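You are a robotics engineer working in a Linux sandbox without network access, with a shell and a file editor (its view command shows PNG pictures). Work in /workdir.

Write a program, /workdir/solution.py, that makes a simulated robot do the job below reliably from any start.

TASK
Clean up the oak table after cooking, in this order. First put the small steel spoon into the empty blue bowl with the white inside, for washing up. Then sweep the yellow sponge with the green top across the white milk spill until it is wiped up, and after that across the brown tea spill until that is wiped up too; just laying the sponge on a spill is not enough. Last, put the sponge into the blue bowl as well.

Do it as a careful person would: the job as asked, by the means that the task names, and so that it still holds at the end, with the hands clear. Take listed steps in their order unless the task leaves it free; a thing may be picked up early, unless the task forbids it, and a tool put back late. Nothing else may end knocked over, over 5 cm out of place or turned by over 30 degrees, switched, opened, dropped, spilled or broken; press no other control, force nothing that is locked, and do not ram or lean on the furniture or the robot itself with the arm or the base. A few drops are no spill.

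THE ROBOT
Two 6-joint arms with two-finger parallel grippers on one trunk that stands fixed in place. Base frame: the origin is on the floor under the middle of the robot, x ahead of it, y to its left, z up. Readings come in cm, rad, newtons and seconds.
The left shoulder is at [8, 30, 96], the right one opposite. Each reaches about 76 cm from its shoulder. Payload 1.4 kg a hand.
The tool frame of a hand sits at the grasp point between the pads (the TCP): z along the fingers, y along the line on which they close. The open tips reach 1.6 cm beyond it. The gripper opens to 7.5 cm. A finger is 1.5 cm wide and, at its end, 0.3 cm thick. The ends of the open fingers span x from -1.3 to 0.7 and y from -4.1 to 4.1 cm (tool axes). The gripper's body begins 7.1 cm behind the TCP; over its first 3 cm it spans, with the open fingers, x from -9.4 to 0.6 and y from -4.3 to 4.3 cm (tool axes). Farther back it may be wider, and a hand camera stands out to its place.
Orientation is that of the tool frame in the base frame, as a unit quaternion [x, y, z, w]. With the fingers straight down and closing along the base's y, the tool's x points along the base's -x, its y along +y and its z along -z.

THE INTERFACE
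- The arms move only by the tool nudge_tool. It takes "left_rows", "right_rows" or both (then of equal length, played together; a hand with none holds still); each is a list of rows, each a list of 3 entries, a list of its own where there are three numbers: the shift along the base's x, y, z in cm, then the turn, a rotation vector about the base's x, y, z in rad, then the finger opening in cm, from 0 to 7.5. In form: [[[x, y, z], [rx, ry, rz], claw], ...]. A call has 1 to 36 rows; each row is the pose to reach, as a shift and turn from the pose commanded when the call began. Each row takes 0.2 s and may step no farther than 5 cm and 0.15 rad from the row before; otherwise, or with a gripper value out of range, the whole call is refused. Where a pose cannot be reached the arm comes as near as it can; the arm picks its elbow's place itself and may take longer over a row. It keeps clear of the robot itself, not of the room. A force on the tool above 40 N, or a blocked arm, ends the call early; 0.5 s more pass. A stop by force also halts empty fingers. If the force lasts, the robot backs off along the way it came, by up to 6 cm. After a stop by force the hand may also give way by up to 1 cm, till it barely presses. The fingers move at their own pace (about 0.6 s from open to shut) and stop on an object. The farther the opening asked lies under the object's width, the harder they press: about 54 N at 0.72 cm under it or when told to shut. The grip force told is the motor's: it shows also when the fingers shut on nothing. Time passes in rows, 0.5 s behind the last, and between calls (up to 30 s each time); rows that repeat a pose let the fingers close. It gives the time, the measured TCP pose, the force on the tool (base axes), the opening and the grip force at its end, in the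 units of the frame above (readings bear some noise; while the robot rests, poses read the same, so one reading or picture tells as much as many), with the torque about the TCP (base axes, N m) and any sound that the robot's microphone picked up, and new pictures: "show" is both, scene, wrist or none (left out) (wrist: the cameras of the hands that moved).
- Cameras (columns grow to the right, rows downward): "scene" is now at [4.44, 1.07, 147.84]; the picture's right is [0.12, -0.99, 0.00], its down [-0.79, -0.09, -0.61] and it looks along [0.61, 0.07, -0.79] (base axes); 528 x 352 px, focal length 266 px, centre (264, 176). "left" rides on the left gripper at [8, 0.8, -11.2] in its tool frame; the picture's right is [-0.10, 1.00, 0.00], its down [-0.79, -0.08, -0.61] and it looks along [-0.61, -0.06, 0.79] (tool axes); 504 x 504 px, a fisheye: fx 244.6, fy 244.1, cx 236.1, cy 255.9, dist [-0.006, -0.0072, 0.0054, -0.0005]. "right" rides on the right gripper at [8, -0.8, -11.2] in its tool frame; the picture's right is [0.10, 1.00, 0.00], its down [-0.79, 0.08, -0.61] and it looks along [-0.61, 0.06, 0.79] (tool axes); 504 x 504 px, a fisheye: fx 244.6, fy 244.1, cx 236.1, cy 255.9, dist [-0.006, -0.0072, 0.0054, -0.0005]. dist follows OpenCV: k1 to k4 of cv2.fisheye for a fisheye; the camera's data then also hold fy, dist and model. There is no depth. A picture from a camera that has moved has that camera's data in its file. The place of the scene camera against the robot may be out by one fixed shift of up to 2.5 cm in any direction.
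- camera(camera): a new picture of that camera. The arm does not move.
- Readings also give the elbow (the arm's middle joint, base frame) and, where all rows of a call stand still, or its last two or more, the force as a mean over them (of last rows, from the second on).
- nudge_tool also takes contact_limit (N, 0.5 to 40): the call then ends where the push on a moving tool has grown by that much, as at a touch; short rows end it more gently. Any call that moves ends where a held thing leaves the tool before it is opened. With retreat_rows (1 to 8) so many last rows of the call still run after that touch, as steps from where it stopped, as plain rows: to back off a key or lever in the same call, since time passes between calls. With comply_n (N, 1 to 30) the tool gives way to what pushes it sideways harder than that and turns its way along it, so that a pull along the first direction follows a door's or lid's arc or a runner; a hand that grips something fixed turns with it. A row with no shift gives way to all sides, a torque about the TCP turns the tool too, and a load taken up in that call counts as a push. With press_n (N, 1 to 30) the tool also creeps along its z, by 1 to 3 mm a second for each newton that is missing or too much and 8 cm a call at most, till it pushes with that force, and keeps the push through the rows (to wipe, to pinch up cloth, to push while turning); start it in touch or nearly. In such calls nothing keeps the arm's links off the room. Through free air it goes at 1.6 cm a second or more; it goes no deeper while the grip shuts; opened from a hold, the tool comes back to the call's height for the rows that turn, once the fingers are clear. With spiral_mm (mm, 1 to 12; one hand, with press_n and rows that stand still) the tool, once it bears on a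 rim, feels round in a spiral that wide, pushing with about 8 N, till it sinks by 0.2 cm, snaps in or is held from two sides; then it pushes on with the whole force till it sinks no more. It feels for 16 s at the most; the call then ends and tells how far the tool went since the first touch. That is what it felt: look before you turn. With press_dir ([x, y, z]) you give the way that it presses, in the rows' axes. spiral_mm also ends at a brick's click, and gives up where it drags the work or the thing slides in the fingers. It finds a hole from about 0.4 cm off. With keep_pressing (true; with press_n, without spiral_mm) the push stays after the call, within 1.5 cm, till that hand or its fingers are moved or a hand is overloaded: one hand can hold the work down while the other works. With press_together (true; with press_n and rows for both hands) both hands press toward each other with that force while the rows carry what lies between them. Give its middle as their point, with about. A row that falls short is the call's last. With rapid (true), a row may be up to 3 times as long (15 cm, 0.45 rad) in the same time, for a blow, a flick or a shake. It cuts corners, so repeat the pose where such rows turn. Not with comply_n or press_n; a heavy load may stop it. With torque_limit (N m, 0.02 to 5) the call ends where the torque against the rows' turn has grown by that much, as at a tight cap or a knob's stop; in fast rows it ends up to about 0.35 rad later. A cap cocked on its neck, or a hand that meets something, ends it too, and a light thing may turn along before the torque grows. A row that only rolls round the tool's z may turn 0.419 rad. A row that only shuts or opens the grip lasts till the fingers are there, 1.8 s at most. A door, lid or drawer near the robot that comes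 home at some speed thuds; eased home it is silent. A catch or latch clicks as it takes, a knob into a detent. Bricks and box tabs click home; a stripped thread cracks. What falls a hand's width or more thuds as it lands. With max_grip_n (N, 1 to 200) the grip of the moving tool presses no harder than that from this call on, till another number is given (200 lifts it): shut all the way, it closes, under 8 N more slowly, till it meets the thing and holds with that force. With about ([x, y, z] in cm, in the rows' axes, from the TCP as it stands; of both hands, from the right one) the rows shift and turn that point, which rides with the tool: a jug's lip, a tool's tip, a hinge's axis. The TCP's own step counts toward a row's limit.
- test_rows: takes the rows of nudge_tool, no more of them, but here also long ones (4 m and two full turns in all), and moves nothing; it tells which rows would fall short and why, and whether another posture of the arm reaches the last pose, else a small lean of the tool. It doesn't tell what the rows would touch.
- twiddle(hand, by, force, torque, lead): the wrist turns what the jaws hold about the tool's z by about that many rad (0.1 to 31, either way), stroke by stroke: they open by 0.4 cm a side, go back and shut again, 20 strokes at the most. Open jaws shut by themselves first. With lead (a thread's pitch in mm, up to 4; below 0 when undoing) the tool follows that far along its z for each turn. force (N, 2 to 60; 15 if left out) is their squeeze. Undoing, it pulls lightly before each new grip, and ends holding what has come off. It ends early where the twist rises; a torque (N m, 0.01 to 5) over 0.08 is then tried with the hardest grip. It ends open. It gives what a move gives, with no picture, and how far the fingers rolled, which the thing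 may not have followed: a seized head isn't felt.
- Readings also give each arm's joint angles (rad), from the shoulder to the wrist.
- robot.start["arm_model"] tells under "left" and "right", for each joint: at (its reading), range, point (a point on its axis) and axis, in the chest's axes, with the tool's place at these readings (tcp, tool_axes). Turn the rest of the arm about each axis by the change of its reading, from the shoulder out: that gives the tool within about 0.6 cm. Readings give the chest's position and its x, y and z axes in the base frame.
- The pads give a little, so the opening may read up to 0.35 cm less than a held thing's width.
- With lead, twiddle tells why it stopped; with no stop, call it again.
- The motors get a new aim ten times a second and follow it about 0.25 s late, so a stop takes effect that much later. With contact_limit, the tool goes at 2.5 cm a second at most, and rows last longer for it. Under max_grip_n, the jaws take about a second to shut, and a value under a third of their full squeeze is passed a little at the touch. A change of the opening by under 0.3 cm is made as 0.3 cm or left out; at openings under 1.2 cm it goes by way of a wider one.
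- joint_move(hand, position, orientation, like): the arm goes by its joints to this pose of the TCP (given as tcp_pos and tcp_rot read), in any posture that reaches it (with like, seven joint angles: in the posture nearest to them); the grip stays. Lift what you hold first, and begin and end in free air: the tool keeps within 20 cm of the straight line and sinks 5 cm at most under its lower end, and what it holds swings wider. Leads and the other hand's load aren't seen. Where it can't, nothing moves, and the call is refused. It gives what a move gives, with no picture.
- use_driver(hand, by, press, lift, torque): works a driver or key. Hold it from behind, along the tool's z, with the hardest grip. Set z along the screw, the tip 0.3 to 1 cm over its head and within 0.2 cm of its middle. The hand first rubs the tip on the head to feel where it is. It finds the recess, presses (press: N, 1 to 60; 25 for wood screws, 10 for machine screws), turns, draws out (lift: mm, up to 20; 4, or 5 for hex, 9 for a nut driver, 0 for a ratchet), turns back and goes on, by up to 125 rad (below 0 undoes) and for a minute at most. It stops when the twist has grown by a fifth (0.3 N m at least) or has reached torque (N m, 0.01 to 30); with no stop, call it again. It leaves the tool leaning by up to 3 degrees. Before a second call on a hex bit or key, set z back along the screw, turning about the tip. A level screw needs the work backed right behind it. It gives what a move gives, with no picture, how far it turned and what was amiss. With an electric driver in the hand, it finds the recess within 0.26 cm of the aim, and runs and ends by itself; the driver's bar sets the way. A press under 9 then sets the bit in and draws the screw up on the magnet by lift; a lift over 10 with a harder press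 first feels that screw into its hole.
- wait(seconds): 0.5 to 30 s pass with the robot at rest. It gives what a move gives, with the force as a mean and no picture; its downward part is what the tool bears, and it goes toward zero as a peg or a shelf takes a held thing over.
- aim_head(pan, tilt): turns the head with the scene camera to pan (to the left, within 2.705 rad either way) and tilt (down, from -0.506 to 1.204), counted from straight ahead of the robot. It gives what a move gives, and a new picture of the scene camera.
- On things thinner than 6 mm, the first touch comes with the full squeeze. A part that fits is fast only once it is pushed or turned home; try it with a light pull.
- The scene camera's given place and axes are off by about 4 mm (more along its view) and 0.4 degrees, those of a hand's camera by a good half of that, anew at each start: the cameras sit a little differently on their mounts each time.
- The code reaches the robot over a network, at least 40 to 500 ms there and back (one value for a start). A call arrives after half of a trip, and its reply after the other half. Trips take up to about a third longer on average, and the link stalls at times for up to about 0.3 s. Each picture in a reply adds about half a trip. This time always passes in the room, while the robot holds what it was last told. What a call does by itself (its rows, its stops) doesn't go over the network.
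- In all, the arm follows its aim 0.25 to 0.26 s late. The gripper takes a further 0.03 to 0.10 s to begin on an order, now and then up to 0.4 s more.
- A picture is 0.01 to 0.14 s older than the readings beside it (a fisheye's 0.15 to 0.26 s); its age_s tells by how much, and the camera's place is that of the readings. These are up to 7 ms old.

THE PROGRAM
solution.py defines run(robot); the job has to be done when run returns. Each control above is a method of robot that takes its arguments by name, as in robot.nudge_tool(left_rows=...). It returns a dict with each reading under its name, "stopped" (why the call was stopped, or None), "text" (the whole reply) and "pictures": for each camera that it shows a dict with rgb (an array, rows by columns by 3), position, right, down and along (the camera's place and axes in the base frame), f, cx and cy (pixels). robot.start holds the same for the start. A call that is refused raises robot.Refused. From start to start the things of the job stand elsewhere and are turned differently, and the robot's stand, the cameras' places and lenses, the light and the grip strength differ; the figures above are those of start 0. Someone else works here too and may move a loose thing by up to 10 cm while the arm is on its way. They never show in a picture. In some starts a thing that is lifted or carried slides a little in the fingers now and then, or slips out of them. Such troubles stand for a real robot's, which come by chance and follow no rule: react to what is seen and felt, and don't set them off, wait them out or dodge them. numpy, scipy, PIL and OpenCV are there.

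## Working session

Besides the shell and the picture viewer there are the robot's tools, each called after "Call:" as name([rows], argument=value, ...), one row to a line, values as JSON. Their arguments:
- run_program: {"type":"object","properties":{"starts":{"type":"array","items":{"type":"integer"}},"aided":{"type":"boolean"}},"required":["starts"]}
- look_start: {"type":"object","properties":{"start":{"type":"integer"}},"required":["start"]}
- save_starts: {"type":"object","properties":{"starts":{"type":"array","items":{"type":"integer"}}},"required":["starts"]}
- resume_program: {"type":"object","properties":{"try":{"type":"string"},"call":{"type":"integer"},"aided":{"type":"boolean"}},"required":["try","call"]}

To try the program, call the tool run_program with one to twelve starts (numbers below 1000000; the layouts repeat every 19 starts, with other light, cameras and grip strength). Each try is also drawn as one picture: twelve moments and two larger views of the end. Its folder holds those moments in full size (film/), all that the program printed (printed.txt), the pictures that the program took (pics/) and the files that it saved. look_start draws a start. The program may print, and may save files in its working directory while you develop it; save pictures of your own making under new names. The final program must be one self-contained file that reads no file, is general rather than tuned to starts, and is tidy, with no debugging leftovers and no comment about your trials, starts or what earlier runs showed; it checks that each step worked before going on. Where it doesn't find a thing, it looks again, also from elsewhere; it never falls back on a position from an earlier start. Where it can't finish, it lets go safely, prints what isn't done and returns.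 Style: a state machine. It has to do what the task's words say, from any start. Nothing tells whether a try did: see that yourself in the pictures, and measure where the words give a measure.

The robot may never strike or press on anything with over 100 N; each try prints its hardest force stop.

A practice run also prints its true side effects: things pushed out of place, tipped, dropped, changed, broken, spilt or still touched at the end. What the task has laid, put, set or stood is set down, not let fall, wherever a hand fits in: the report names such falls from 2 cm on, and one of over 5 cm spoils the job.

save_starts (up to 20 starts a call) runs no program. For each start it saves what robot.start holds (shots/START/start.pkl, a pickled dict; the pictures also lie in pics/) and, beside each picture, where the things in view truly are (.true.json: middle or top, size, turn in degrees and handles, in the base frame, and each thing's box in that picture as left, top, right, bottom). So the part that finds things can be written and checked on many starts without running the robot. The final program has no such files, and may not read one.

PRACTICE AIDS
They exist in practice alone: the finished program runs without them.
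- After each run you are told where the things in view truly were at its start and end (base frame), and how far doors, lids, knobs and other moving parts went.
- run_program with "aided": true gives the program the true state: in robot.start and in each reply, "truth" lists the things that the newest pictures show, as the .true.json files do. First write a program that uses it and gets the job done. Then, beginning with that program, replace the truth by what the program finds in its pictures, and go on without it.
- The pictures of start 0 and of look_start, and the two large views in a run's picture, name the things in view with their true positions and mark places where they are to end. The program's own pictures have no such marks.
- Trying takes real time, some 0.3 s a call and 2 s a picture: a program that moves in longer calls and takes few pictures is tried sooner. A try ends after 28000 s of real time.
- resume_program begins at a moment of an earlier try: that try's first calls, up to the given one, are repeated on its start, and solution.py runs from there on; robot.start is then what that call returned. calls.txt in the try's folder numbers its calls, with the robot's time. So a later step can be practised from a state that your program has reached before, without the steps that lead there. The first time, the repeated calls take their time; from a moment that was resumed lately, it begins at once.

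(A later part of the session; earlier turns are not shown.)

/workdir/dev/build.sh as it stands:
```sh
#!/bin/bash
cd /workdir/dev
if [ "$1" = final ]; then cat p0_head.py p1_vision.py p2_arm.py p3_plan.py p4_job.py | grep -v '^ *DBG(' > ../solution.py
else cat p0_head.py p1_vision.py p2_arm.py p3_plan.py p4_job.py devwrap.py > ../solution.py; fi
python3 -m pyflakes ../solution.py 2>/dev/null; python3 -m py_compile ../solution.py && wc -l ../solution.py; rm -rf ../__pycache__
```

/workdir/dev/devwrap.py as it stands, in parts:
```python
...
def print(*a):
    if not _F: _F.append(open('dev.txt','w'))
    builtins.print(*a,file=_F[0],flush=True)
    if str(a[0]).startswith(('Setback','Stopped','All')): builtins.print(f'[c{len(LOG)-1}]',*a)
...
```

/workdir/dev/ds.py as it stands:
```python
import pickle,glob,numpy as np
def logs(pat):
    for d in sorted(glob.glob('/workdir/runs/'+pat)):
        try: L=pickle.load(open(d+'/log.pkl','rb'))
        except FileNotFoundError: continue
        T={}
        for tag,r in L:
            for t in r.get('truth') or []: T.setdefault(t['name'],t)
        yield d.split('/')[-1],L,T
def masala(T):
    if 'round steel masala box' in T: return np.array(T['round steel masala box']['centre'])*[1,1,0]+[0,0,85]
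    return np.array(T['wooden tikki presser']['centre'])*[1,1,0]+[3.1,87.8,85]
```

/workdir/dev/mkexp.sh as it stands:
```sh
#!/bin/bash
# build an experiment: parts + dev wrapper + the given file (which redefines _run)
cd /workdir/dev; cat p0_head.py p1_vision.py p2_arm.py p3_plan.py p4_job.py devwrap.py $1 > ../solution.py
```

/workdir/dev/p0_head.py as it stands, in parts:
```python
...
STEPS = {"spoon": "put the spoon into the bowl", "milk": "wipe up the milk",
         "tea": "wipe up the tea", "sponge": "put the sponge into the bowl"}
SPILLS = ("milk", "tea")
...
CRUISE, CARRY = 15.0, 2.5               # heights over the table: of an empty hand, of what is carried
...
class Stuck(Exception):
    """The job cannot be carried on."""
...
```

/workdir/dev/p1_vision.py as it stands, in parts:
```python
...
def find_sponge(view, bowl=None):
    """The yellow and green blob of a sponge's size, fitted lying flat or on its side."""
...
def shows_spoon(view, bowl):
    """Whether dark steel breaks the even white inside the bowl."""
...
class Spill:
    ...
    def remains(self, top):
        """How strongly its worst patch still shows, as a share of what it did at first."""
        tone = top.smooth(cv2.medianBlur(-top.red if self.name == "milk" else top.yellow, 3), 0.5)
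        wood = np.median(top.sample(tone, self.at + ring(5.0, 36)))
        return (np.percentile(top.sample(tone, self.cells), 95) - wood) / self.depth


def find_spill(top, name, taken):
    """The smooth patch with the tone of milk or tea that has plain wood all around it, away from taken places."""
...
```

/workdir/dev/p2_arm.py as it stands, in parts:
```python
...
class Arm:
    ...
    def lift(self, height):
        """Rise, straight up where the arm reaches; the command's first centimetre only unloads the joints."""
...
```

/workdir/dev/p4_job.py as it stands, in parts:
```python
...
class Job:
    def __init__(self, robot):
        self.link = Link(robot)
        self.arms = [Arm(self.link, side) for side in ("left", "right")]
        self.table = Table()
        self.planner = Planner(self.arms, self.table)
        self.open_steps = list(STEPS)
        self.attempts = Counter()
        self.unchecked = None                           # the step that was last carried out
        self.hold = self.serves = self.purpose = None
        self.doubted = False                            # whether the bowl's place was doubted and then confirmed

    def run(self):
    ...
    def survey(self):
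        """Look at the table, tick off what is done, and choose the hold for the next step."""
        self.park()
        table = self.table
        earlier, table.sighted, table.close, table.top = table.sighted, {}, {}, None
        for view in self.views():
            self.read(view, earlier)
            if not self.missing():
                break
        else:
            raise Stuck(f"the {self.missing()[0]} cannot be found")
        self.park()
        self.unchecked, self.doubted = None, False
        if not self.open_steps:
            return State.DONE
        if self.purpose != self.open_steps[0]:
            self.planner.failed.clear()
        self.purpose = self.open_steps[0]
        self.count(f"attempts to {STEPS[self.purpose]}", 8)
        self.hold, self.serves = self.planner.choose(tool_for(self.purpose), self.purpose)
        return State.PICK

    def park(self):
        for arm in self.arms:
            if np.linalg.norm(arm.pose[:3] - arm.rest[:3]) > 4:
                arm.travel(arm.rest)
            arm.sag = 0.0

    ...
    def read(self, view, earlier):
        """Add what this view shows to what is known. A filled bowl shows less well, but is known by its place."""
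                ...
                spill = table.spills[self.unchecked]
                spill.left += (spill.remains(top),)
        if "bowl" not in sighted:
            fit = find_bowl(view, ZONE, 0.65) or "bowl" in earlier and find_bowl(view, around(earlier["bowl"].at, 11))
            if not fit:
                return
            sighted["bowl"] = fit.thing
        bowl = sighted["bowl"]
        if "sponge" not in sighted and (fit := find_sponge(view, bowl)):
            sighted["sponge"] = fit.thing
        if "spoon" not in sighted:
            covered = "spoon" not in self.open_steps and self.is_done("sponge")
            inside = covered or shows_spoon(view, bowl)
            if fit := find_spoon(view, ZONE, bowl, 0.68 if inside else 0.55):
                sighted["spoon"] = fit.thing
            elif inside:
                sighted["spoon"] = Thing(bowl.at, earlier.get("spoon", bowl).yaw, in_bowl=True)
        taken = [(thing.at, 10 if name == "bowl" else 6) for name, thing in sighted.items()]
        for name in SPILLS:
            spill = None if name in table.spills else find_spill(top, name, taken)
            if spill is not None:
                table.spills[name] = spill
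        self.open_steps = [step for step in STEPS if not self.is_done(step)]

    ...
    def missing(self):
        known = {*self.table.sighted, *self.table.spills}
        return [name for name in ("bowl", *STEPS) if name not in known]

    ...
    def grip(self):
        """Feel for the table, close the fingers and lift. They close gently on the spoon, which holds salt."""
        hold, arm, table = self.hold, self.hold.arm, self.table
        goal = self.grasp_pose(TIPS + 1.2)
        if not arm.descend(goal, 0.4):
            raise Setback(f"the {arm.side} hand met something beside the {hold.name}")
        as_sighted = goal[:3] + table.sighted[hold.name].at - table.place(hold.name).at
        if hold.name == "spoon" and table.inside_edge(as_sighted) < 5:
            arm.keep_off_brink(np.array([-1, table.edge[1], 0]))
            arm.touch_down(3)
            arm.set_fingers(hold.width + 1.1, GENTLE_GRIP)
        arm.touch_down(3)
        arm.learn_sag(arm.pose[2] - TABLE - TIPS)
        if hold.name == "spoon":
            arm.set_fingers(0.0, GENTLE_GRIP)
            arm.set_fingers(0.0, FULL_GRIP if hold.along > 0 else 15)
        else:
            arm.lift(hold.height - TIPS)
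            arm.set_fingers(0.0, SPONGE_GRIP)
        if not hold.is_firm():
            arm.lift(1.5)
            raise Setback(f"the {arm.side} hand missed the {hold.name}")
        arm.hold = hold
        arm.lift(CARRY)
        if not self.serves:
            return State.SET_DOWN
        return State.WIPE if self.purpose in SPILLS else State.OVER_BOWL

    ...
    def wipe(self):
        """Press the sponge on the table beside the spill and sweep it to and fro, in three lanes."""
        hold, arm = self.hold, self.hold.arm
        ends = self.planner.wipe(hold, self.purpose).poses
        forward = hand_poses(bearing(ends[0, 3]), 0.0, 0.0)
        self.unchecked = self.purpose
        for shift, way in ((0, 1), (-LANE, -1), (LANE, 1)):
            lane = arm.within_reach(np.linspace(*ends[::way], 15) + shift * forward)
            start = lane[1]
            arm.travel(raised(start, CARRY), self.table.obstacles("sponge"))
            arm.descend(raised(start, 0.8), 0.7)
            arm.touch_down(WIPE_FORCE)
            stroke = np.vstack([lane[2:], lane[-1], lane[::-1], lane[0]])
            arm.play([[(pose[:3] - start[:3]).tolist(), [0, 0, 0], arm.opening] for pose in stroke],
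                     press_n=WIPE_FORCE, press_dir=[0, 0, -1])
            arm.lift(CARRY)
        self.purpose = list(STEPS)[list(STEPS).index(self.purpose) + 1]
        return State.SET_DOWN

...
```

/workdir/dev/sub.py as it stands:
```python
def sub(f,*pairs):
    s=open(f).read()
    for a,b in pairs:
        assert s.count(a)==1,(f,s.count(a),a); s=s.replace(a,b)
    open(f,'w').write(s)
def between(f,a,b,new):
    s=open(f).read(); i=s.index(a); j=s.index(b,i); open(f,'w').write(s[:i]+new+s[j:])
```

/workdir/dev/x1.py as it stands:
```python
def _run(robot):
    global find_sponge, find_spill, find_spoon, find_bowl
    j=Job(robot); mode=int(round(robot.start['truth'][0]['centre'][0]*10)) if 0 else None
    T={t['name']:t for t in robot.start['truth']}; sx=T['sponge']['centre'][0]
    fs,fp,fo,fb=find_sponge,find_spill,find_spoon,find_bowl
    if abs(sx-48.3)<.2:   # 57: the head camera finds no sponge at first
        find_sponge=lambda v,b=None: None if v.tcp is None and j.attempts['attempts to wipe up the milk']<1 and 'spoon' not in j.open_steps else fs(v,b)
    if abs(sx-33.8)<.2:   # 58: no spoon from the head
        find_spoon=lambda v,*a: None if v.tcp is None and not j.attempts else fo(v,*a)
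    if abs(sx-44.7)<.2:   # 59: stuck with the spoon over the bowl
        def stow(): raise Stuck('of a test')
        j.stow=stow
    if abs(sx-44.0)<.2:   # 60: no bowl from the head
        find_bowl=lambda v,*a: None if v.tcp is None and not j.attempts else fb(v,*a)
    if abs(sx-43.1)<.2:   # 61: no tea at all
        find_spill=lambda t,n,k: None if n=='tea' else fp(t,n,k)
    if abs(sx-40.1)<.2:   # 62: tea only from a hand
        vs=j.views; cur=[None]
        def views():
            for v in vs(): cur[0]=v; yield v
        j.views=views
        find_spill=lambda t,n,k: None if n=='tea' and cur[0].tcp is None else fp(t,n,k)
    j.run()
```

```bash
cd /workdir/dev; python3 - <<'E'
from ds import *
for pat,nm in (('024_start60','cereal bowl'),('024_start62','steel spice spoon')):
  for n,L,T in logs(pat):
    last=None
    for k,(tag,r) in enumerate(L[:40]):
        d={t['name']:t for t in r.get('truth') or []}
        if nm in d:
            c=np.array(d[nm]['centre'])
            if last is None or np.linalg.norm(c-last)>0.3: print(n,k,tag,c,'R',r.get('right_tcp_pos'),'L',r.get('left_tcp_pos'))
            last=c
E
sed -n '1,45p' ../runs/024_start62/dev.txt | sed 's/  */ /g' | grep -v '^ c' | cut -c1-150
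```

```text
024_start60 0 start [ 51.2 -34.6  88.4] R [30.72, -30.0, 88.41] L [39.29, 30.05, 88.57]
024_start62 0 start [ 44.3 -17.2  85.6] R [39.41, -30.02, 88.45] L [39.31, 30.11, 89.06]
024_start62 14 pick [ 45.5 -24.   85.6] R [42.68, -16.96, 91.0] L [28.11, 44.99, 102.8]
024_start62 15 pick [ 46.  -26.5  85.6] R [42.52, -16.89, 89.38] L [28.12, 44.99, 102.8]
024_start62 32 grip [ 45.8 -26.9  85.6] R [44.59, -26.32, 85.84] L [28.17, 45.03, 102.92]
024_start62 34 grip [ 45.1 -26.9  87.2] R [43.96, -26.42, 87.56] L [28.17, 45.03, 102.92]
024_start62 35 over_bowl [ 54.2 -35.6  99.3] R [52.74, -35.17, 98.96] L [28.18, 45.03, 102.93]
024_start62 36 over_bowl [ 54.1 -35.6  97.8] R [52.75, -35.18, 98.33] L [28.18, 45.03, 102.93]
024_start62 38 stow [ 55.2 -35.7  96.5] R [53.87, -35.21, 97.14] L [28.18, 45.03, 102.94]
024_start62 39 stow [ 55.9 -35.8  95.6] R [54.56, -35.15, 96.16] L [28.18, 45.03, 102.94]
STATE survey call 0 None
 # bowl score 1.0 6.8
 # dark area 0.0
 # spoon score 0.86
 # milk score 1.0 0.4
 # tea score 0.54 0.26
 seen bowl [ 56.77 -33.73] -2 err [-1.23 2.07] z88.4
 seen sponge [39.09 7.41] 112 err [-1.01 1.51] z86.6
 seen spoon [ 43.49 -15.4 ] 146 err [-0.81 1.8 ] z85.6
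 spills {'milk': array([56.05, 9.38]), 'tea': array([58.95, -5.38])} left {'milk': [], 'tea': []} drift [0. 0.]
 hold spoon right turn 3.1 lean 35 along 2.3 skew 0.0 True
STATE pick call 10 spoon
 # spoon score 0.87
 # look spoon [ 44.32 -18.19] 142.37 tilt 1.64 rise -0.47 sag 0.0 misfit 0.61
 look c12 spoon moved 2.9 err [ 0.02 -0.99] z85.6
 # spoon score 0.46
Setback: the right hand does not see the spoon as it was.
STATE recover call 16 spoon
STATE survey call 18 spoon
 # bowl score 1.0 6.8
 # dark area 0.0
 # spoon score 0.88
 seen bowl [ 56.67 -33.66] 6 err [-1.33 2.14] z88.4
 seen sponge [39.23 7.41] 112 err [-0.87 1.51] z86.6
 seen spoon [ 45.81 -25.04] 148 err [-0.19 1.46] z85.6
 spills {'milk': array([56.05, 9.38]), 'tea': array([58.95, -5.38])} left {'milk': [], 'tea': []} drift [0. 0.]
 hold spoon right turn 3.1 lean 45 along 2.3 skew 0.0 True
STATE pick call 20 spoon
 # spoon score 0.86
 # look spoon [ 45.7 -27.6] 145.07 tilt 3.98 rise -0.19 sag 0.0 misfit 0.71
 look c22 spoon moved 2.6 err [-0.3 -1.1] z85.6
```

```bash
cd /workdir/dev; python3 - <<'E'
from ds import *
for n,L,T in logs('024_start60'):
    last={}
    for k,(tag,r) in enumerate(L):
        for t in r.get('truth') or []:
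            if t['name'] in('cereal bowl','steel spice spoon'):
                c=np.array(t['centre']); nm=t['name']
                if nm not in last or np.linalg.norm(c-last[nm])>(0.3 if 'bowl' in nm else 3): print(k,tag,nm,c,'R',r.get('right_tcp_pos'),r.get('right_ft_force')); last[nm]=c
E
sed 's/  */ /g' ../runs/024_start60/dev.txt | grep -v '^ c\|score\|dark' | cut -c1-150 | head -50
```

```text
0 start steel spice spoon [ 50.9 -16.4  85.6] R [30.72, -30.0, 88.41] [0.1, 0.7, -0.5]
0 start cereal bowl [ 51.2 -34.6  88.4] R [30.72, -30.0, 88.41] [0.1, 0.7, -0.5]
33 wipe steel spice spoon [ 46.9 -23.8  85.6] R [28.03, -45.04, 102.66] [0.4, 0.4, -1.0]
64 pick cereal bowl [ 55.8 -38.1  88.4] R [42.71, -21.37, 95.8] [-1.3, -0.7, 1.2]
76 grip steel spice spoon [ 45.2 -25.7  87.4] R [40.72, -23.9, 89.09] [-0.3, -0.2, -3.7]
77 set_down steel spice spoon [ 46.2 -19.9  88.8] R [41.55, -18.2, 90.47] [0.5, -0.2, 0.4]
80 set_down steel spice spoon [ 46.4 -20.   85.7] R [41.69, -18.3, 87.23] [-0.3, -0.2, 3.9]
97 over_bowl steel spice spoon [ 51.9 -36.   98.5] R [54.03, -36.78, 99.82] [6.6, -1.0, 1.6]
98 over_bowl steel spice spoon [ 55.8 -36.9  97.3] R [57.56, -37.61, 99.19] [6.3, -1.0, 1.1]
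102 stow steel spice spoon [ 57.7 -38.4  94.9] R [59.47, -38.95, 96.79] [3.4, 0.0, 2.2]
105 stow steel spice spoon [ 57.6 -38.4  91.1] R [59.4, -39.0, 93.05] [0.0, 0.3, -0.3]
STATE survey call 0 None
 seen bowl [ 52.01 -34.17] 5 err [0.81 0.43] z88.4
 seen sponge [43.91 5.55] 165 err [-0.09 -0.25] z86.6
 seen spoon [ 52.01 -34.17] 5 in err [ 1.11 -17.77] z85.6
 spills {'milk': array([ 49.92, -12.67]), 'tea': array([63.05, -2.61])} left {'milk': [], 'tea': []} drift [0. 0.]
 hold sponge left turn 3.1 lean 40 along 0.0 skew 0.0 True
STATE pick call 15 milk
 # look sponge [44.4 6.64] 160.9 tilt 5.57 rise 0.6 sag 0.0 misfit 0.39
 look c17 sponge moved 1.2 err [0.4 0.84] z86.6
 # look sponge [44.46 6.72] 160.77 tilt 4.76 rise 0.89 sag 0.0 misfit 0.6
 look c21 sponge moved 0.1 err [0.46 0.92] z86.6
STATE grip call 21 milk
STATE wipe call 28 milk
STATE set_down call 55 tea
STATE survey call 61 tea
 seen bowl [ 51.06 -33.59] 5 err [-0.14 1.01] z88.4
 seen sponge [49.88 1.2 ] 161 err [1.18 0.9 ] z86.6
 seen spoon [ 46.58 -24.41] 338 err [0.68 0.49] z85.6
 spills {'milk': array([ 49.92, -12.67]), 'tea': array([63.05, -2.61])} left {'milk': [0.10000000149011612], 'tea': []} drift [0.55 1.17]
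 hold spoon right turn 0.0 lean 45 along -4.6 skew 0.0 False
STATE pick call 63 spoon
 # look spoon [ 45.37 -25.8 ] 336.07 tilt 5.81 rise -0.38 sag 0.0 misfit 1.01
 look c65 spoon moved 3.1 err [-0.53 -0.9 ] z85.6
 # look spoon [ 45.28 -25.52] 335.83 tilt 6.48 rise -0.41 sag 0.0 misfit 0.92
 look c69 spoon moved 0.3 err [-0.62 -0.62] z85.6
STATE grip call 69 spoon
STATE set_down call 76 spoon
STATE survey call 82 spoon
 seen bowl [ 55.5 -36.98] 2 err [-0.3 1.12] z88.4
 seen sponge [49.89 1.18] 162 err [1.19 0.88] z86.6
 seen spoon [ 47.51 -19.57] 340 err [1.11 0.43] z85.6
 spills {'milk': array([ 49.92, -12.67]), 'tea': array([63.05, -2.61])} left {'milk': [0.10000000149011612], 'tea': []} drift [-0.37 0.03]
 hold spoon right turn 0.0 lean 20 along 2.3 skew 0.0 True
STATE pick call 84 spoon
 # look spoon [ 46.16 -19.77] 344.35 tilt 3.94 rise -0.47 sag 0.0 misfit 1.05
 look c86 spoon moved 1.0 err [-0.24 0.23] z85.6
 # look spoon [ 46.25 -19.72] 344.08 tilt 4.32 rise -0.29 sag 0.0 misfit 1.47
 look c89 spoon moved 0.1 err [-0.15 0.28] z85.6
STATE grip call 89 spoon
STATE over_bowl call 96 spoon
 # look bowl [ 55.73 -38.31] -1.28 tilt 4.17 rise -0.21 sag 0.56 misfit 0.3
 look c99 bowl moved 1.9 err [-0.07 -0.21] z88.4
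STATE stow call 99 spoon
 # bowl check 0.0 0.0
 # bowl check 0.0 0.0
STATE survey call 108 spoon
 seen bowl [ 55.54 -37.02] -26 err [-0.26 1.08] z88.4
 seen sponge [49.87 1.17] 162 err [1.17 0.87] z86.6
 seen spoon [ 55.54 -37.02] 350 in err [-3.16 1.68] z89.6
 spills {'milk': array([ 49.92, -12.67]), 'tea': array([63.05, -2.61])} left {'milk': [0.10000000149011612], 'tea': []} drift [-0.51 -0.63]
```

```bash
cd /workdir/dev; cat > e.py <<'E'
exec(open('sub.py').read())
sub('p4_job.py',
('''        self.unchecked = None                           # the step that was last carried out
''','''        self.lifted = set()                             # only what was lifted can have got into the bowl
        self.unchecked = None                           # the spill that was wiped since the last survey
'''),
('''            if not self.missing():
                break
        else:
            raise Stuck(f"the {self.missing()[0]} cannot be found")
        self.park()
''','''            if not self.missing():
                break
        self.park()
        for name in self.missing():
            if name not in SPILLS or name == self.open_steps[0]:
                raise Stuck(f"the {name} cannot be found")
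'''),
('''        if "sponge" not in sighted and (fit := find_sponge(view, bowl)):
''','''        if "sponge" not in sighted and (fit := find_sponge(view, bowl if "sponge" in self.lifted else None)):
'''),
('''            inside = covered or shows_spoon(view, bowl)
''','''            inside = covered or "spoon" in self.lifted and shows_spoon(view, bowl)
'''),
('''        taken = [(thing.at, 10 if name == "bowl" else 6) for name, thing in sighted.items()]
        for name in SPILLS:
            spill = None if name in table.spills else find_spill(top, name, taken)
            if spill is not None:
                table.spills[name] = spill
''','''        if "spoon" in sighted and "sponge" in sighted:
            taken = [(thing.at, 10 if name == "bowl" else 6) for name, thing in sighted.items()]
            for name in self.missing():
                if spill := find_spill(table.top, name, taken) or find_spill(top, name, taken):
                    table.spills[name] = spill
'''),
('''        arm.hold = hold
        arm.lift(CARRY)
''','''        arm.hold = hold
        self.lifted.add(hold.name)
        arm.lift(CARRY)
'''),
('''        self.purpose = list(STEPS)[list(STEPS).index(self.purpose) + 1]
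''','''        self.purpose = next(step for step in self.open_steps[1:] if step not in self.missing())
'''))
E
python3 e.py; sed -n 50,125p p4_job.py
```

```text
        if self.attempts[what] > limit:
            raise Stuck(f"there were too many {what}")

    # SURVEY

    def survey(self):
        """Look at the table, tick off what is done, and choose the hold for the next step."""
        self.park()
        table = self.table
        earlier, table.sighted, table.close, table.top = table.sighted, {}, {}, None
        for view in self.views():
            self.read(view, earlier)
            if not self.missing():
                break
        self.park()
        for name in self.missing():
            if name not in SPILLS or name == self.open_steps[0]:
                raise Stuck(f"the {name} cannot be found")
        self.unchecked, self.doubted = None, False
        if not self.open_steps:
            return State.DONE
        if self.purpose != self.open_steps[0]:
            self.planner.failed.clear()
        self.purpose = self.open_steps[0]
        self.count(f"attempts to {STEPS[self.purpose]}", 8)
        self.hold, self.serves = self.planner.choose(tool_for(self.purpose), self.purpose)
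        return State.PICK

    def park(self):
        for arm in self.arms:
            if np.linalg.norm(arm.pose[:3] - arm.rest[:3]) > 4:
                arm.travel(arm.rest)
            arm.sag = 0.0

    def views(self):
        """Views of the table: from the head at several angles, then from each hand."""
        for pan, tilt in HEAD_POSES:
            yield View(self.link.call("aim_head", pan=pan, tilt=tilt)["pictures"]["scene"])
        for arm in self.arms:
            for x, inward in ((38, 15), (48, 28)):
                at = np.array([x, arm.base[1] - np.sign(arm.base[1]) * inward, TABLE + 22])
                arm.travel(hand_poses(at, azimuth(at - arm.base), 0.35))
                view = arm.look()
                view.position, view.tcp = view.position - self.table.drift, view.tcp - self.table.drift
                yield view
            self.park()

    def read(self, view, earlier):
        """Add what this view shows to what is known. A filled bowl shows less well, but is known by its place."""
        table, sighted = self.table, self.table.sighted
        top = TopView(view, TABLE)
        if table.top is None:
            table.top, table.edge = top, find_front_edge(top)
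            if self.unchecked in SPILLS:
                spill = table.spills[self.unchecked]
                spill.left += (spill.remains(top),)
        if "bowl" not in sighted:
            fit = find_bowl(view, ZONE, 0.65) or "bowl" in earlier and find_bowl(view, around(earlier["bowl"].at, 11))
            if not fit:
                return
            sighted["bowl"] = fit.thing
        bowl = sighted["bowl"]
        if "sponge" not in sighted and (fit := find_sponge(view, bowl if "sponge" in self.lifted else None)):
            sighted["sponge"] = fit.thing
        if "spoon" not in sighted:
            covered = "spoon" not in self.open_steps and self.is_done("sponge")
            inside = covered or "spoon" in self.lifted and shows_spoon(view, bowl)
            if fit := find_spoon(view, ZONE, bowl, 0.68 if inside else 0.55):
                sighted["spoon"] = fit.thing
            elif inside:
                sighted["spoon"] = Thing(bowl.at, earlier.get("spoon", bowl).yaw, in_bowl=True)
        if "spoon" in sighted and "sponge" in sighted:
            taken = [(thing.at, 10 if name == "bowl" else 6) for name, thing in sighted.items()]
            for name in self.missing():
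                if spill := find_spill(table.top, name, taken) or find_spill(top, name, taken):
                    table.spills[name] = spill
```

```bash
cd /workdir/dev; cat > e.py <<'E'
exec(open('sub.py').read())
sub('p4_job.py',
('''            if self.unchecked in SPILLS:
                spill = table.spills[self.unchecked]
                spill.left += (spill.remains(top),)
''','''            if self.wiped is not None:
                self.wiped.left += (self.wiped.remains(top),)
                self.wiped = None
'''),
('''        self.unchecked = None                           # the spill''','''        self.wiped = None                               # the spill'''),
('''        self.unchecked, self.doubted = None, False
''','''        self.doubted = False
'''),
('''        self.unchecked = self.purpose
''','''        self.wiped = self.table.spills[self.purpose]
'''))
E
python3 e.py; grep -n unchecked p*.py; python3 - <<'E'
s=open('/workdir/dev/x1.py').read()
s=s.replace("None if v.tcp is None and not j.attempts else fb(v,*a)","None if v.tcp is None and not j.attempts else fb(v,*a)")
open('/workdir/dev/x1.py','w').write(s)
E
./mkexp.sh x1.py
```

```text
(no output)
```

Call:
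run_program(starts=[60,61], aided=true)

```text
start 60: the program ran to its end; ended at 335 s after 171 calls; force stops 0; side effects: none; picture: runs/025_start60/film.png
truly, at the start (base frame, cm): steel spice spoon middle [50.9, -16.4, 85.6], turned -53.0 degrees; cereal bowl middle [51.2, -34.6, 88.4], turned -33.0 degrees; sponge middle [44.0, 5.8, 86.6]; salt cup middle [65.6, 40.2, 86.8], turned -90.0 degrees; red chilli powder cup middle [69.0, 33.3, 86.8], turned -90.0 degrees; round steel masala box middle [71.1, 39.3, 86.7], turned -90.0 degrees; turmeric cup middle [69.8, 46.1, 86.8], turned -90.0 degrees; coriander powder cup middle [75.7, 34.6, 86.8], turned -90.0 degrees; dry mango powder cup middle [75.6, 42.0, 86.8], turned -90.0 degrees; wooden tikki presser middle [68.0, -48.5, 90.8], turned -90.0 degrees; long dried red chilli middle [73.9, -26.5, 85.5], turned -90.0 degrees
truly, at the end (base frame, cm): steel spice spoon middle [54.2, -35.0, 89.6], turned -14.0 degrees; cereal bowl middle [51.2, -34.6, 88.4], turned -33.0 degrees; sponge middle [51.3, -34.6, 90.3]; salt cup middle [65.6, 40.2, 86.8], turned -90.0 degrees; wooden tikki presser middle [68.0, -48.5, 90.8], turned -90.0 degrees
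[c21] Setback: the right hand does not see the spoon as it was.
[c171] All is done.

start 61: the program ran to its end; ended at 310 s after 141 calls; force stops 0; side effects: none; picture: runs/025_start61/film.png
truly, at the start (base frame, cm): steel spice spoon middle [38.1, -3.8, 85.6], turned -100.0 degrees; cereal bowl middle [51.9, -22.2, 88.4], turned -80.0 degrees; sponge middle [43.1, 15.6, 86.6]; salt cup middle [65.6, 45.2, 86.8], turned -90.0 degrees; red chilli powder cup middle [69.0, 38.3, 86.8], turned -90.0 degrees; round steel masala box middle [71.1, 44.3, 86.7], turned -90.0 degrees; turmeric cup middle [69.8, 51.1, 86.8], turned -90.0 degrees; coriander powder cup middle [75.7, 39.6, 86.8], turned -90.0 degrees; wooden tikki presser middle [68.0, -43.5, 90.8], turned -90.0 degrees; dry mango powder cup middle [75.6, 47.0, 86.8], turned -90.0 degrees; long dried red chilli middle [73.9, -21.5, 85.5], turned -90.0 degrees
truly, at the end (base frame, cm): steel spice spoon middle [49.2, -22.6, 89.5], turned -166.0 degrees; cereal bowl middle [51.9, -22.2, 88.4], turned -80.0 degrees; sponge middle [41.3, 0.8, 86.6]; salt cup middle [65.6, 45.2, 86.8], turned -90.0 degrees; wooden tikki presser middle [68.0, -43.5, 90.8], turned -90.0 degrees
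[c24] Setback: the spoon has moved.
[c141] Stopped, since the tea cannot be found. Not done: wipe up the tea; put the sponge into the bowl.
```

```bash
cd /workdir/dev; ./build.sh final; awk 'length>120{print FILENAME":"FNR": "length}' ../solution.py; grep -n 'DBG\|truth\|open(\|pickle' ../solution.py; md5sum ../solution.py
```

```text
1319 ../solution.py
4e2b15db35e2ff9a24ed92481b6d767e  ../solution.py
```

Call:
run_program(starts=[76,77,78,79,80,81,82,83,84,85,86,87])

```text
start 76: the program ran to its end; ended at 323 s after 150 calls; force stops 0; side effects: none; picture: runs/026_start76/film.png
truly, at the start (base frame, cm): steel spice spoon middle [43.5, 3.7, 85.6], turned 16.0 degrees; cereal bowl middle [50.5, -25.2, 88.4], turned -78.0 degrees; sponge middle [48.3, 24.6, 86.6]; salt cup middle [70.6, 45.2, 86.8], turned -90.0 degrees; red chilli powder cup middle [74.0, 38.3, 86.8], turned -90.0 degrees; round steel masala box middle [76.1, 44.3, 86.7], turned -90.0 degrees; turmeric cup middle [74.8, 51.1, 86.8], turned -90.0 degrees; coriander powder cup middle [80.7, 39.6, 86.8], turned -90.0 degrees; dry mango powder cup middle [80.6, 47.0, 86.8], turned -90.0 degrees; wooden tikki presser middle [73.0, -43.5, 90.8], turned -90.0 degrees
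truly, at the end (base frame, cm): steel spice spoon middle [53.3, -24.7, 89.6], turned 14.0 degrees; cereal bowl middle [50.5, -25.2, 88.4], turned -78.0 degrees; sponge middle [50.5, -25.3, 90.3]
All is done.

start 77: the program ran to its end; ended at 292 s after 139 calls; force stops 0; side effects: none; picture: runs/026_start77/film.png
truly, at the start (base frame, cm): steel spice spoon middle [42.8, -6.2, 85.6], turned -39.0 degrees; cereal bowl middle [51.2, -28.6, 88.4], turned -109.0 degrees; sponge middle [33.8, 10.6, 86.6]; salt cup middle [60.6, 40.2, 86.8], turned -90.0 degrees; red chilli powder cup middle [64.0, 33.3, 86.8], turned -90.0 degrees; round steel masala box middle [66.1, 39.3, 86.7], turned -90.0 degrees; turmeric cup middle [64.8, 46.1, 86.8], turned -90.0 degrees; coriander powder cup middle [70.7, 34.6, 86.8], turned -90.0 degrees; dry mango powder cup middle [70.6, 42.0, 86.8], turned -90.0 degrees; wooden tikki presser middle [63.0, -48.5, 90.8], turned -90.0 degrees; long dried red chilli middle [68.9, -26.5, 85.5], turned -90.0 degrees; hob's higher key middle [75.0, 57.5, 90.8], slid to -0.0 (shut 0.0, open 0.2)
truly, at the end (base frame, cm): steel spice spoon middle [54.4, -28.5, 89.7], turned 5.0 degrees; cereal bowl middle [51.2, -28.6, 88.4], turned -109.0 degrees; sponge middle [51.3, -28.6, 90.2]; salt cup middle [60.6, 40.2, 86.8], turned -90.0 degrees; wooden tikki presser middle [63.0, -48.5, 90.8], turned -90.0 degrees; turmeric cup middle [64.8, 46.1, 86.8], turned -90.0 degrees; red chilli powder cup middle [64.0, 33.3, 86.8], turned -90.0 degrees; round steel masala box middle [66.1, 39.3, 86.7], turned -90.0 degrees
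truly, parts that move: hob's higher key slides from 0 (shut) to 2 (open) mm: -0 at the start, -0 to -0 on the way, -0 at the end
All is done.

start 78: the program ran to its end; ended at 323 s after 148 calls; force stops 0; side effects: none; picture: runs/026_start78/film.png
truly, at the start (base frame, cm): steel spice spoon middle [42.7, -1.5, 85.6], turned -88.0 degrees; cereal bowl middle [54.5, -30.2, 88.4], turned 159.0 degrees; sponge middle [44.7, 24.4, 86.6]; wooden tikki presser middle [73.0, -43.5, 90.8], turned -90.0 degrees; long dried red chilli middle [78.9, -21.5, 85.5], turned -90.0 degrees; salt cup middle [70.6, 45.2, 86.8], turned -90.0 degrees; red chilli powder cup middle [74.0, 38.3, 86.8], turned -90.0 degrees
truly, at the end (base frame, cm): steel spice spoon middle [51.8, -30.3, 89.5], turned -176.0 degrees; cereal bowl middle [54.5, -30.2, 88.4], turned 159.0 degrees; sponge middle [55.6, -30.8, 91.0]
All is done.

start 79: the program ran to its end; ended at 311 s after 146 calls; force stops 0; side effects: none; picture: runs/026_start79/film.png
truly, at the start (base frame, cm): steel spice spoon middle [50.9, -16.4, 85.6], turned -53.0 degrees; cereal bowl middle [51.2, -34.6, 88.4], turned -33.0 degrees; sponge middle [44.0, 5.8, 86.6]; salt cup middle [65.6, 40.2, 86.8], turned -90.0 degrees; red chilli powder cup middle [69.0, 33.3, 86.8], turned -90.0 degrees; round steel masala box middle [71.1, 39.3, 86.7], turned -90.0 degrees; turmeric cup middle [69.8, 46.1, 86.8], turned -90.0 degrees; coriander powder cup middle [75.7, 34.6, 86.8], turned -90.0 degrees; dry mango powder cup middle [75.6, 42.0, 86.8], turned -90.0 degrees; wooden tikki presser middle [68.0, -48.5, 90.8], turned -90.0 degrees; long dried red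 chilli middle [73.9, -26.5, 85.5], turned -90.0 degrees
truly, at the end (base frame, cm): steel spice spoon middle [54.1, -34.9, 89.6], turned -9.0 degrees; cereal bowl middle [51.2, -34.6, 88.4], turned -33.0 degrees; sponge middle [51.2, -34.5, 90.3]; salt cup middle [65.6, 40.2, 86.8], turned -90.0 degrees; wooden tikki presser middle [68.0, -48.5, 90.8], turned -90.0 degrees
All is done.

start 80: the program ran to its end; ended at 269 s after 146 calls; force stops 0; side effects: none; picture: runs/026_start80/film.png
truly, at the start (base frame, cm): steel spice spoon middle [38.1, -3.8, 85.6], turned -100.0 degrees; cereal bowl middle [51.9, -22.2, 88.4], turned -80.0 degrees; sponge middle [43.1, 15.6, 86.6]; salt cup middle [65.6, 45.2, 86.8], turned -90.0 degrees; red chilli powder cup middle [69.0, 38.3, 86.8], turned -90.0 degrees; round steel masala box middle [71.1, 44.3, 86.7], turned -90.0 degrees; turmeric cup middle [69.8, 51.1, 86.8], turned -90.0 degrees; coriander powder cup middle [75.7, 39.6, 86.8], turned -90.0 degrees; wooden tikki presser middle [68.0, -43.5, 90.8], turned -90.0 degrees; dry mango powder cup middle [75.6, 47.0, 86.8], turned -90.0 degrees; long dried red chilli middle [73.9, -21.5, 85.5], turned -90.0 degrees
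truly, at the end (base frame, cm): steel spice spoon middle [49.2, -22.6, 89.5], turned -168.0 degrees; cereal bowl middle [51.9, -22.2, 88.4], turned -80.0 degrees; sponge middle [52.6, -22.0, 90.5]; salt cup middle [65.6, 45.2, 86.8], turned -90.0 degrees; wooden tikki presser middle [68.0, -43.5, 90.8], turned -90.0 degrees; red chilli powder cup middle [69.0, 38.3, 86.8], turned -90.0 degrees
All is done.

start 81: the program ran to its end; ended at 308 s after 155 calls; force stops 0; side effects: none; picture: runs/026_start81/film.png
truly, at the start (base frame, cm): steel spice spoon middle [44.3, -17.2, 85.6], turned 145.0 degrees; cereal bowl middle [58.0, -35.8, 88.4], turned -55.0 degrees; sponge middle [40.1, 5.9, 86.6]; salt cup middle [65.6, 35.2, 86.8], turned -90.0 degrees; red chilli powder cup middle [69.0, 28.3, 86.8], turned -90.0 degrees; round steel masala box middle [71.1, 34.3, 86.7], turned -90.0 degrees; turmeric cup middle [69.8, 41.1, 86.8], turned -90.0 degrees; long dried red chilli middle [73.9, -31.5, 85.5], turned -90.0 degrees; coriander powder cup middle [75.7, 29.6, 86.8], turned -90.0 degrees; dry mango powder cup middle [75.6, 37.0, 86.8], turned -90.0 degrees; wooden tikki presser middle [68.0, -53.5, 90.8], turned -90.0 degrees
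truly, at the end (base frame, cm): steel spice spoon middle [55.3, -35.4, 89.6], turned 175.0 degrees; cereal bowl middle [58.0, -35.8, 88.4], turned -55.0 degrees; sponge middle [58.8, -35.6, 90.6]; salt cup middle [65.6, 35.2, 86.8], turned -90.0 degrees; wooden tikki presser middle [68.0, -53.5, 90.8], turned -90.0 degrees
All is done.

start 82: the program ran to its end; ended at 308 s after 156 calls; force stops 0; side effects: none; picture: runs/026_start82/film.png
truly, at the start (base frame, cm): steel spice spoon middle [39.1, -7.1, 85.6], turned -85.0 degrees; cereal bowl middle [55.9, -34.7, 88.4], turned -158.0 degrees; sponge middle [50.7, 5.2, 86.6]; salt cup middle [70.6, 40.2, 86.8], turned -90.0 degrees; red chilli powder cup middle [74.0, 33.3, 86.8], turned -90.0 degrees; round steel masala box middle [76.1, 39.3, 86.7], turned -90.0 degrees; wooden tikki presser middle [73.0, -48.5, 90.8], turned -90.0 degrees; turmeric cup middle [74.8, 46.1, 86.8], turned -90.0 degrees; long dried red chilli middle [78.9, -26.5, 85.5], turned -90.0 degrees; coriander powder cup middle [80.7, 34.6, 86.8], turned -90.0 degrees; dry mango powder cup middle [80.6, 42.0, 86.8], turned -90.0 degrees
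truly, at the end (base frame, cm): steel spice spoon middle [53.2, -34.2, 89.5], turned 170.0 degrees; cereal bowl middle [55.9, -34.7, 88.4], turned -158.0 degrees; sponge middle [56.9, -34.5, 90.9]
All is done.

start 83: the program ran to its end; ended at 358 s after 162 calls; force stops 0; side effects: none; picture: runs/026_start83/film.png
truly, at the start (base frame, cm): steel spice spoon middle [33.6, -15.2, 85.6], turned -82.0 degrees; cereal bowl middle [49.5, -13.8, 88.4], turned 71.0 degrees; sponge middle [40.4, 10.6, 86.6]; red chilli powder cup middle [64.0, 38.3, 86.8], turned -90.0 degrees; salt cup middle [60.6, 45.2, 86.8], turned -90.0 degrees; wooden tikki presser middle [63.0, -43.5, 90.8], turned -90.0 degrees; long dried red chilli middle [68.9, -21.5, 85.5], turned -90.0 degrees; round steel masala box middle [66.1, 44.3, 86.7], turned -90.0 degrees; coriander powder cup middle [70.7, 39.6, 86.8], turned -90.0 degrees; turmeric cup middle [64.8, 51.1, 86.8], turned -90.0 degrees; dry mango powder cup middle [70.6, 47.0, 86.8], turned -90.0 degrees; boiled stubby yellow arbi middle [74.6, 11.2, 86.6]; boiled plump grey arbi middle [74.7, 8.4, 86.7]; curled dried red chilli middle [79.3, -21.4, 85.7], turned -90.0 degrees; round wooden board middle [68.0, -61.0, 86.0], turned -70.0 degrees; boiled round knobbed arbi middle [77.5, 9.2, 88.4]
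truly, at the end (base frame, cm): steel spice spoon middle [49.1, -12.9, 89.6], turned -158.0 degrees; cereal bowl middle [51.9, -11.6, 88.4], turned 77.0 degrees; sponge middle [52.4, -11.0, 90.2]; salt cup middle [60.6, 45.2, 86.8], turned -90.0 degrees; wooden tikki presser middle [63.0, -43.5, 90.8], turned -90.0 degrees; red chilli powder cup middle [64.0, 38.3, 86.8], turned -90.0 degrees; turmeric cup middle [64.8, 51.1, 86.8], turned -90.0 degrees; round steel masala box middle [66.1, 44.3, 86.7], turned -90.0 degrees
Setback: the spoon has moved.
All is done.

start 84: the simulator could not run this start; take another

start 85: the program ran to its end; ended at 312 s after 153 calls; force stops 0; side effects: none; picture: runs/026_start85/film.png
truly, at the start (base frame, cm): steel spice spoon middle [34.1, -3.1, 85.6], turned -117.0 degrees; cereal bowl middle [52.0, -23.8, 88.4], turned 175.0 degrees; sponge middle [31.8, 11.8, 86.6]; red chilli powder cup middle [64.0, 38.3, 86.8], turned -90.0 degrees; salt cup middle [60.6, 45.2, 86.8], turned -90.0 degrees; round steel masala box middle [66.1, 44.3, 86.7], turned -90.0 degrees; coriander powder cup middle [70.7, 39.6, 86.8], turned -90.0 degrees; turmeric cup middle [64.8, 51.1, 86.8], turned -90.0 degrees; wooden tikki presser middle [63.0, -43.5, 90.8], turned -90.0 degrees; dry mango powder cup middle [70.6, 47.0, 86.8], turned -90.0 degrees; long dried red chilli middle [68.9, -21.5, 85.5], turned -90.0 degrees; boiled round knobbed arbi middle [77.5, 9.2, 88.4]; leaf-shaped steel bowl middle [78.0, 9.8, 87.6], turned -90.0 degrees; boiled oval cream arbi middle [80.3, 13.4, 87.1]; boiled long tapered arbi middle [79.6, 11.0, 86.5]
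truly, at the end (base frame, cm): steel spice spoon middle [48.9, -24.9, 89.7], turned -166.0 degrees; cereal bowl middle [52.0, -23.8, 88.4], turned 175.0 degrees; sponge middle [52.6, -24.2, 90.5]; salt cup middle [60.6, 45.2, 86.8], turned -90.0 degrees; wooden tikki presser middle [63.0, -43.5, 90.8], turned -90.0 degrees; red chilli powder cup middle [64.0, 38.3, 86.8], turned -90.0 degrees; turmeric cup middle [64.8, 51.1, 86.8], turned -90.0 degrees; round steel masala box middle [66.1, 44.3, 86.7], turned -90.0 degrees
truly, parts that move: hob's higher key slides from 0 (shut) to 2 (open) mm: -0 at the start, -0 to -0 on the way, -0 at the end
Setback: the spoon slipped out of the right hand.
All is done.

start 86: the program ran to its end; ended at 145 s after 71 calls; force stops 0; side effects: none; picture: runs/026_start86/film.png
truly, at the start (base frame, cm): steel spice spoon middle [34.8, -5.5, 85.6], turned 153.0 degrees; cereal bowl middle [47.7, -29.1, 88.4], turned -7.0 degrees; sponge middle [37.8, 17.4, 86.6]; red chilli powder cup middle [64.0, 38.3, 86.8], turned -90.0 degrees; salt cup middle [60.6, 45.2, 86.8], turned -90.0 degrees; round steel masala box middle [66.1, 44.3, 86.7], turned -90.0 degrees; coriander powder cup middle [70.7, 39.6, 86.8], turned -90.0 degrees; turmeric cup middle [64.8, 51.1, 86.8], turned -90.0 degrees; dry mango powder cup middle [70.6, 47.0, 86.8], turned -90.0 degrees; wooden tikki presser middle [63.0, -43.5, 90.8], turned -90.0 degrees; long dried red chilli middle [68.9, -21.5, 85.5], turned -90.0 degrees; boiled plump grey arbi middle [74.7, 8.4, 86.7]; boiled round knobbed arbi middle [77.5, 9.2, 88.4]; leaf-shaped steel bowl middle [78.0, 9.8, 87.6], turned -90.0 degrees; boiled oval cream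 arbi middle [80.3, 13.4, 87.1]; boiled long tapered arbi middle [79.6, 11.0, 86.5]
truly, at the end (base frame, cm): steel spice spoon middle [44.6, -29.0, 89.6], turned -178.0 degrees; cereal bowl middle [47.7, -29.1, 88.4], turned -7.0 degrees; sponge middle [51.5, 4.5, 86.6]; salt cup middle [60.6, 45.2, 86.8], turned -90.0 degrees; wooden tikki presser middle [63.0, -43.5, 90.8], turned -90.0 degrees; red chilli powder cup middle [64.0, 38.3, 86.8], turned -90.0 degrees; turmeric cup middle [64.8, 51.1, 86.8], turned -90.0 degrees; round steel masala box middle [66.1, 44.3, 86.7], turned -90.0 degrees
Stopped, since there is no way to wipe up the tea within the arms' reach. Not done: wipe up the tea; put the sponge into the bowl.

start 87: the program ran to its end; ended at 345 s after 154 calls; force stops 0; side effects: none; picture: runs/026_start87/film.png
truly, at the start (base frame, cm): steel spice spoon middle [42.1, 4.5, 85.5], turned 180.0 degrees; cereal bowl middle [51.4, -23.5, 88.4], turned -18.0 degrees; sponge middle [51.4, 16.9, 86.6]; red chilli powder cup middle [74.0, 48.3, 86.8], turned -90.0 degrees; salt cup middle [70.6, 55.2, 86.8], turned -90.0 degrees; wooden tikki presser middle [73.0, -33.5, 90.8], turned -90.0 degrees; round steel masala box middle [76.1, 54.3, 86.7], turned -90.0 degrees
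truly, at the end (base frame, cm): steel spice spoon middle [48.7, -23.8, 89.5], turned -169.0 degrees; cereal bowl middle [51.4, -23.5, 88.4], turned -18.0 degrees; sponge middle [52.4, -23.8, 90.8]
All is done.
```

```bash
cd /workdir/runs/026_start86; ls pics | grep png | tr '\n' ' '; cat pics/$(ls pics | grep scene.json | sed -n 2p); echo; head -c 600 calls.txt; cd /workdir/dev; cat > fe.py <<'E'
# first and last survey pictures of tries of the final build
import glob,sys,cv2,numpy as np
ims=[]
for pat in sys.argv[1:]:
  for d in sorted(glob.glob('/workdir/runs/'+pat)):
    S=[f for f in sorted(glob.glob(d+'/pics/*_scene.png')) if '/000_' not in f]
    if not S: continue
    for f in (S[0],S[-1]):
        im=cv2.resize(cv2.imread(f)[85:235,150:400],None,fx=1.5,fy=1.5,interpolation=cv2.INTER_CUBIC); cv2.putText(im,d.split('_')[-1]+' '+f.split('/')[-1][:3],(2,12),0,0.45,(0,255,255)); ims.append(im)
while len(ims)%4: ims.append(ims[0]*0)
cv2.imwrite('/tmp/a.png',np.vstack([np.hstack(ims[k:k+4]) for k in range(0,len(ims),4)]))
E
python3 fe.py '026*'
```

```text
000_left.png 000_right.png 000_scene.png 004_scene.png 007_right.png 011_right.png 023_right.png 028_right.png 031_right.png 036_scene.png 039_left.png 043_left.png 090_scene.png {"position": [4.2, -0.01, 147.51], "right": [-0.0018, -1.0, 0.0], "down": [-0.8127, 0.0014, -0.5827], "along": [0.5827, -0.001, -0.8127], "f": 232.5, "cx": 264.0, "cy": 176.0, "age_s": 0.034}
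1 4.1 s nudge_tool
2 7.2 s nudge_tool
3 8.3 s aim_head
4 14.6 s nudge_tool
5 14.8 s camera
6 17.1 s nudge_tool
7 18.2 s nudge_tool
8 19.5 s nudge_tool
9 19.7 s camera
10 21.7 s nudge_tool
11 24.0 s nudge_tool
12 31.9 s nudge_tool
13 33.6 s nudge_tool
14 34.9 s nudge_tool
15 35.9 s nudge_tool
16 39.5 s nudge_tool
17 40.9 s nudge_tool
18 41.1 s camera
19 42.7 s nudge_tool
20 43.8 s nudge_tool
21 44.9 s nudge_tool
22 45.0 s camera
23 46.4 s nudge_tool
24 47.4 s nudge_tool
25 47.6 s camera
26 49.8 s nudge_tool
27 51.9 s nudge_tool
28 54.4 s nudge_tool
29 55.5 s aim_head
30 60.6 s nudge_tool
31 60.
```

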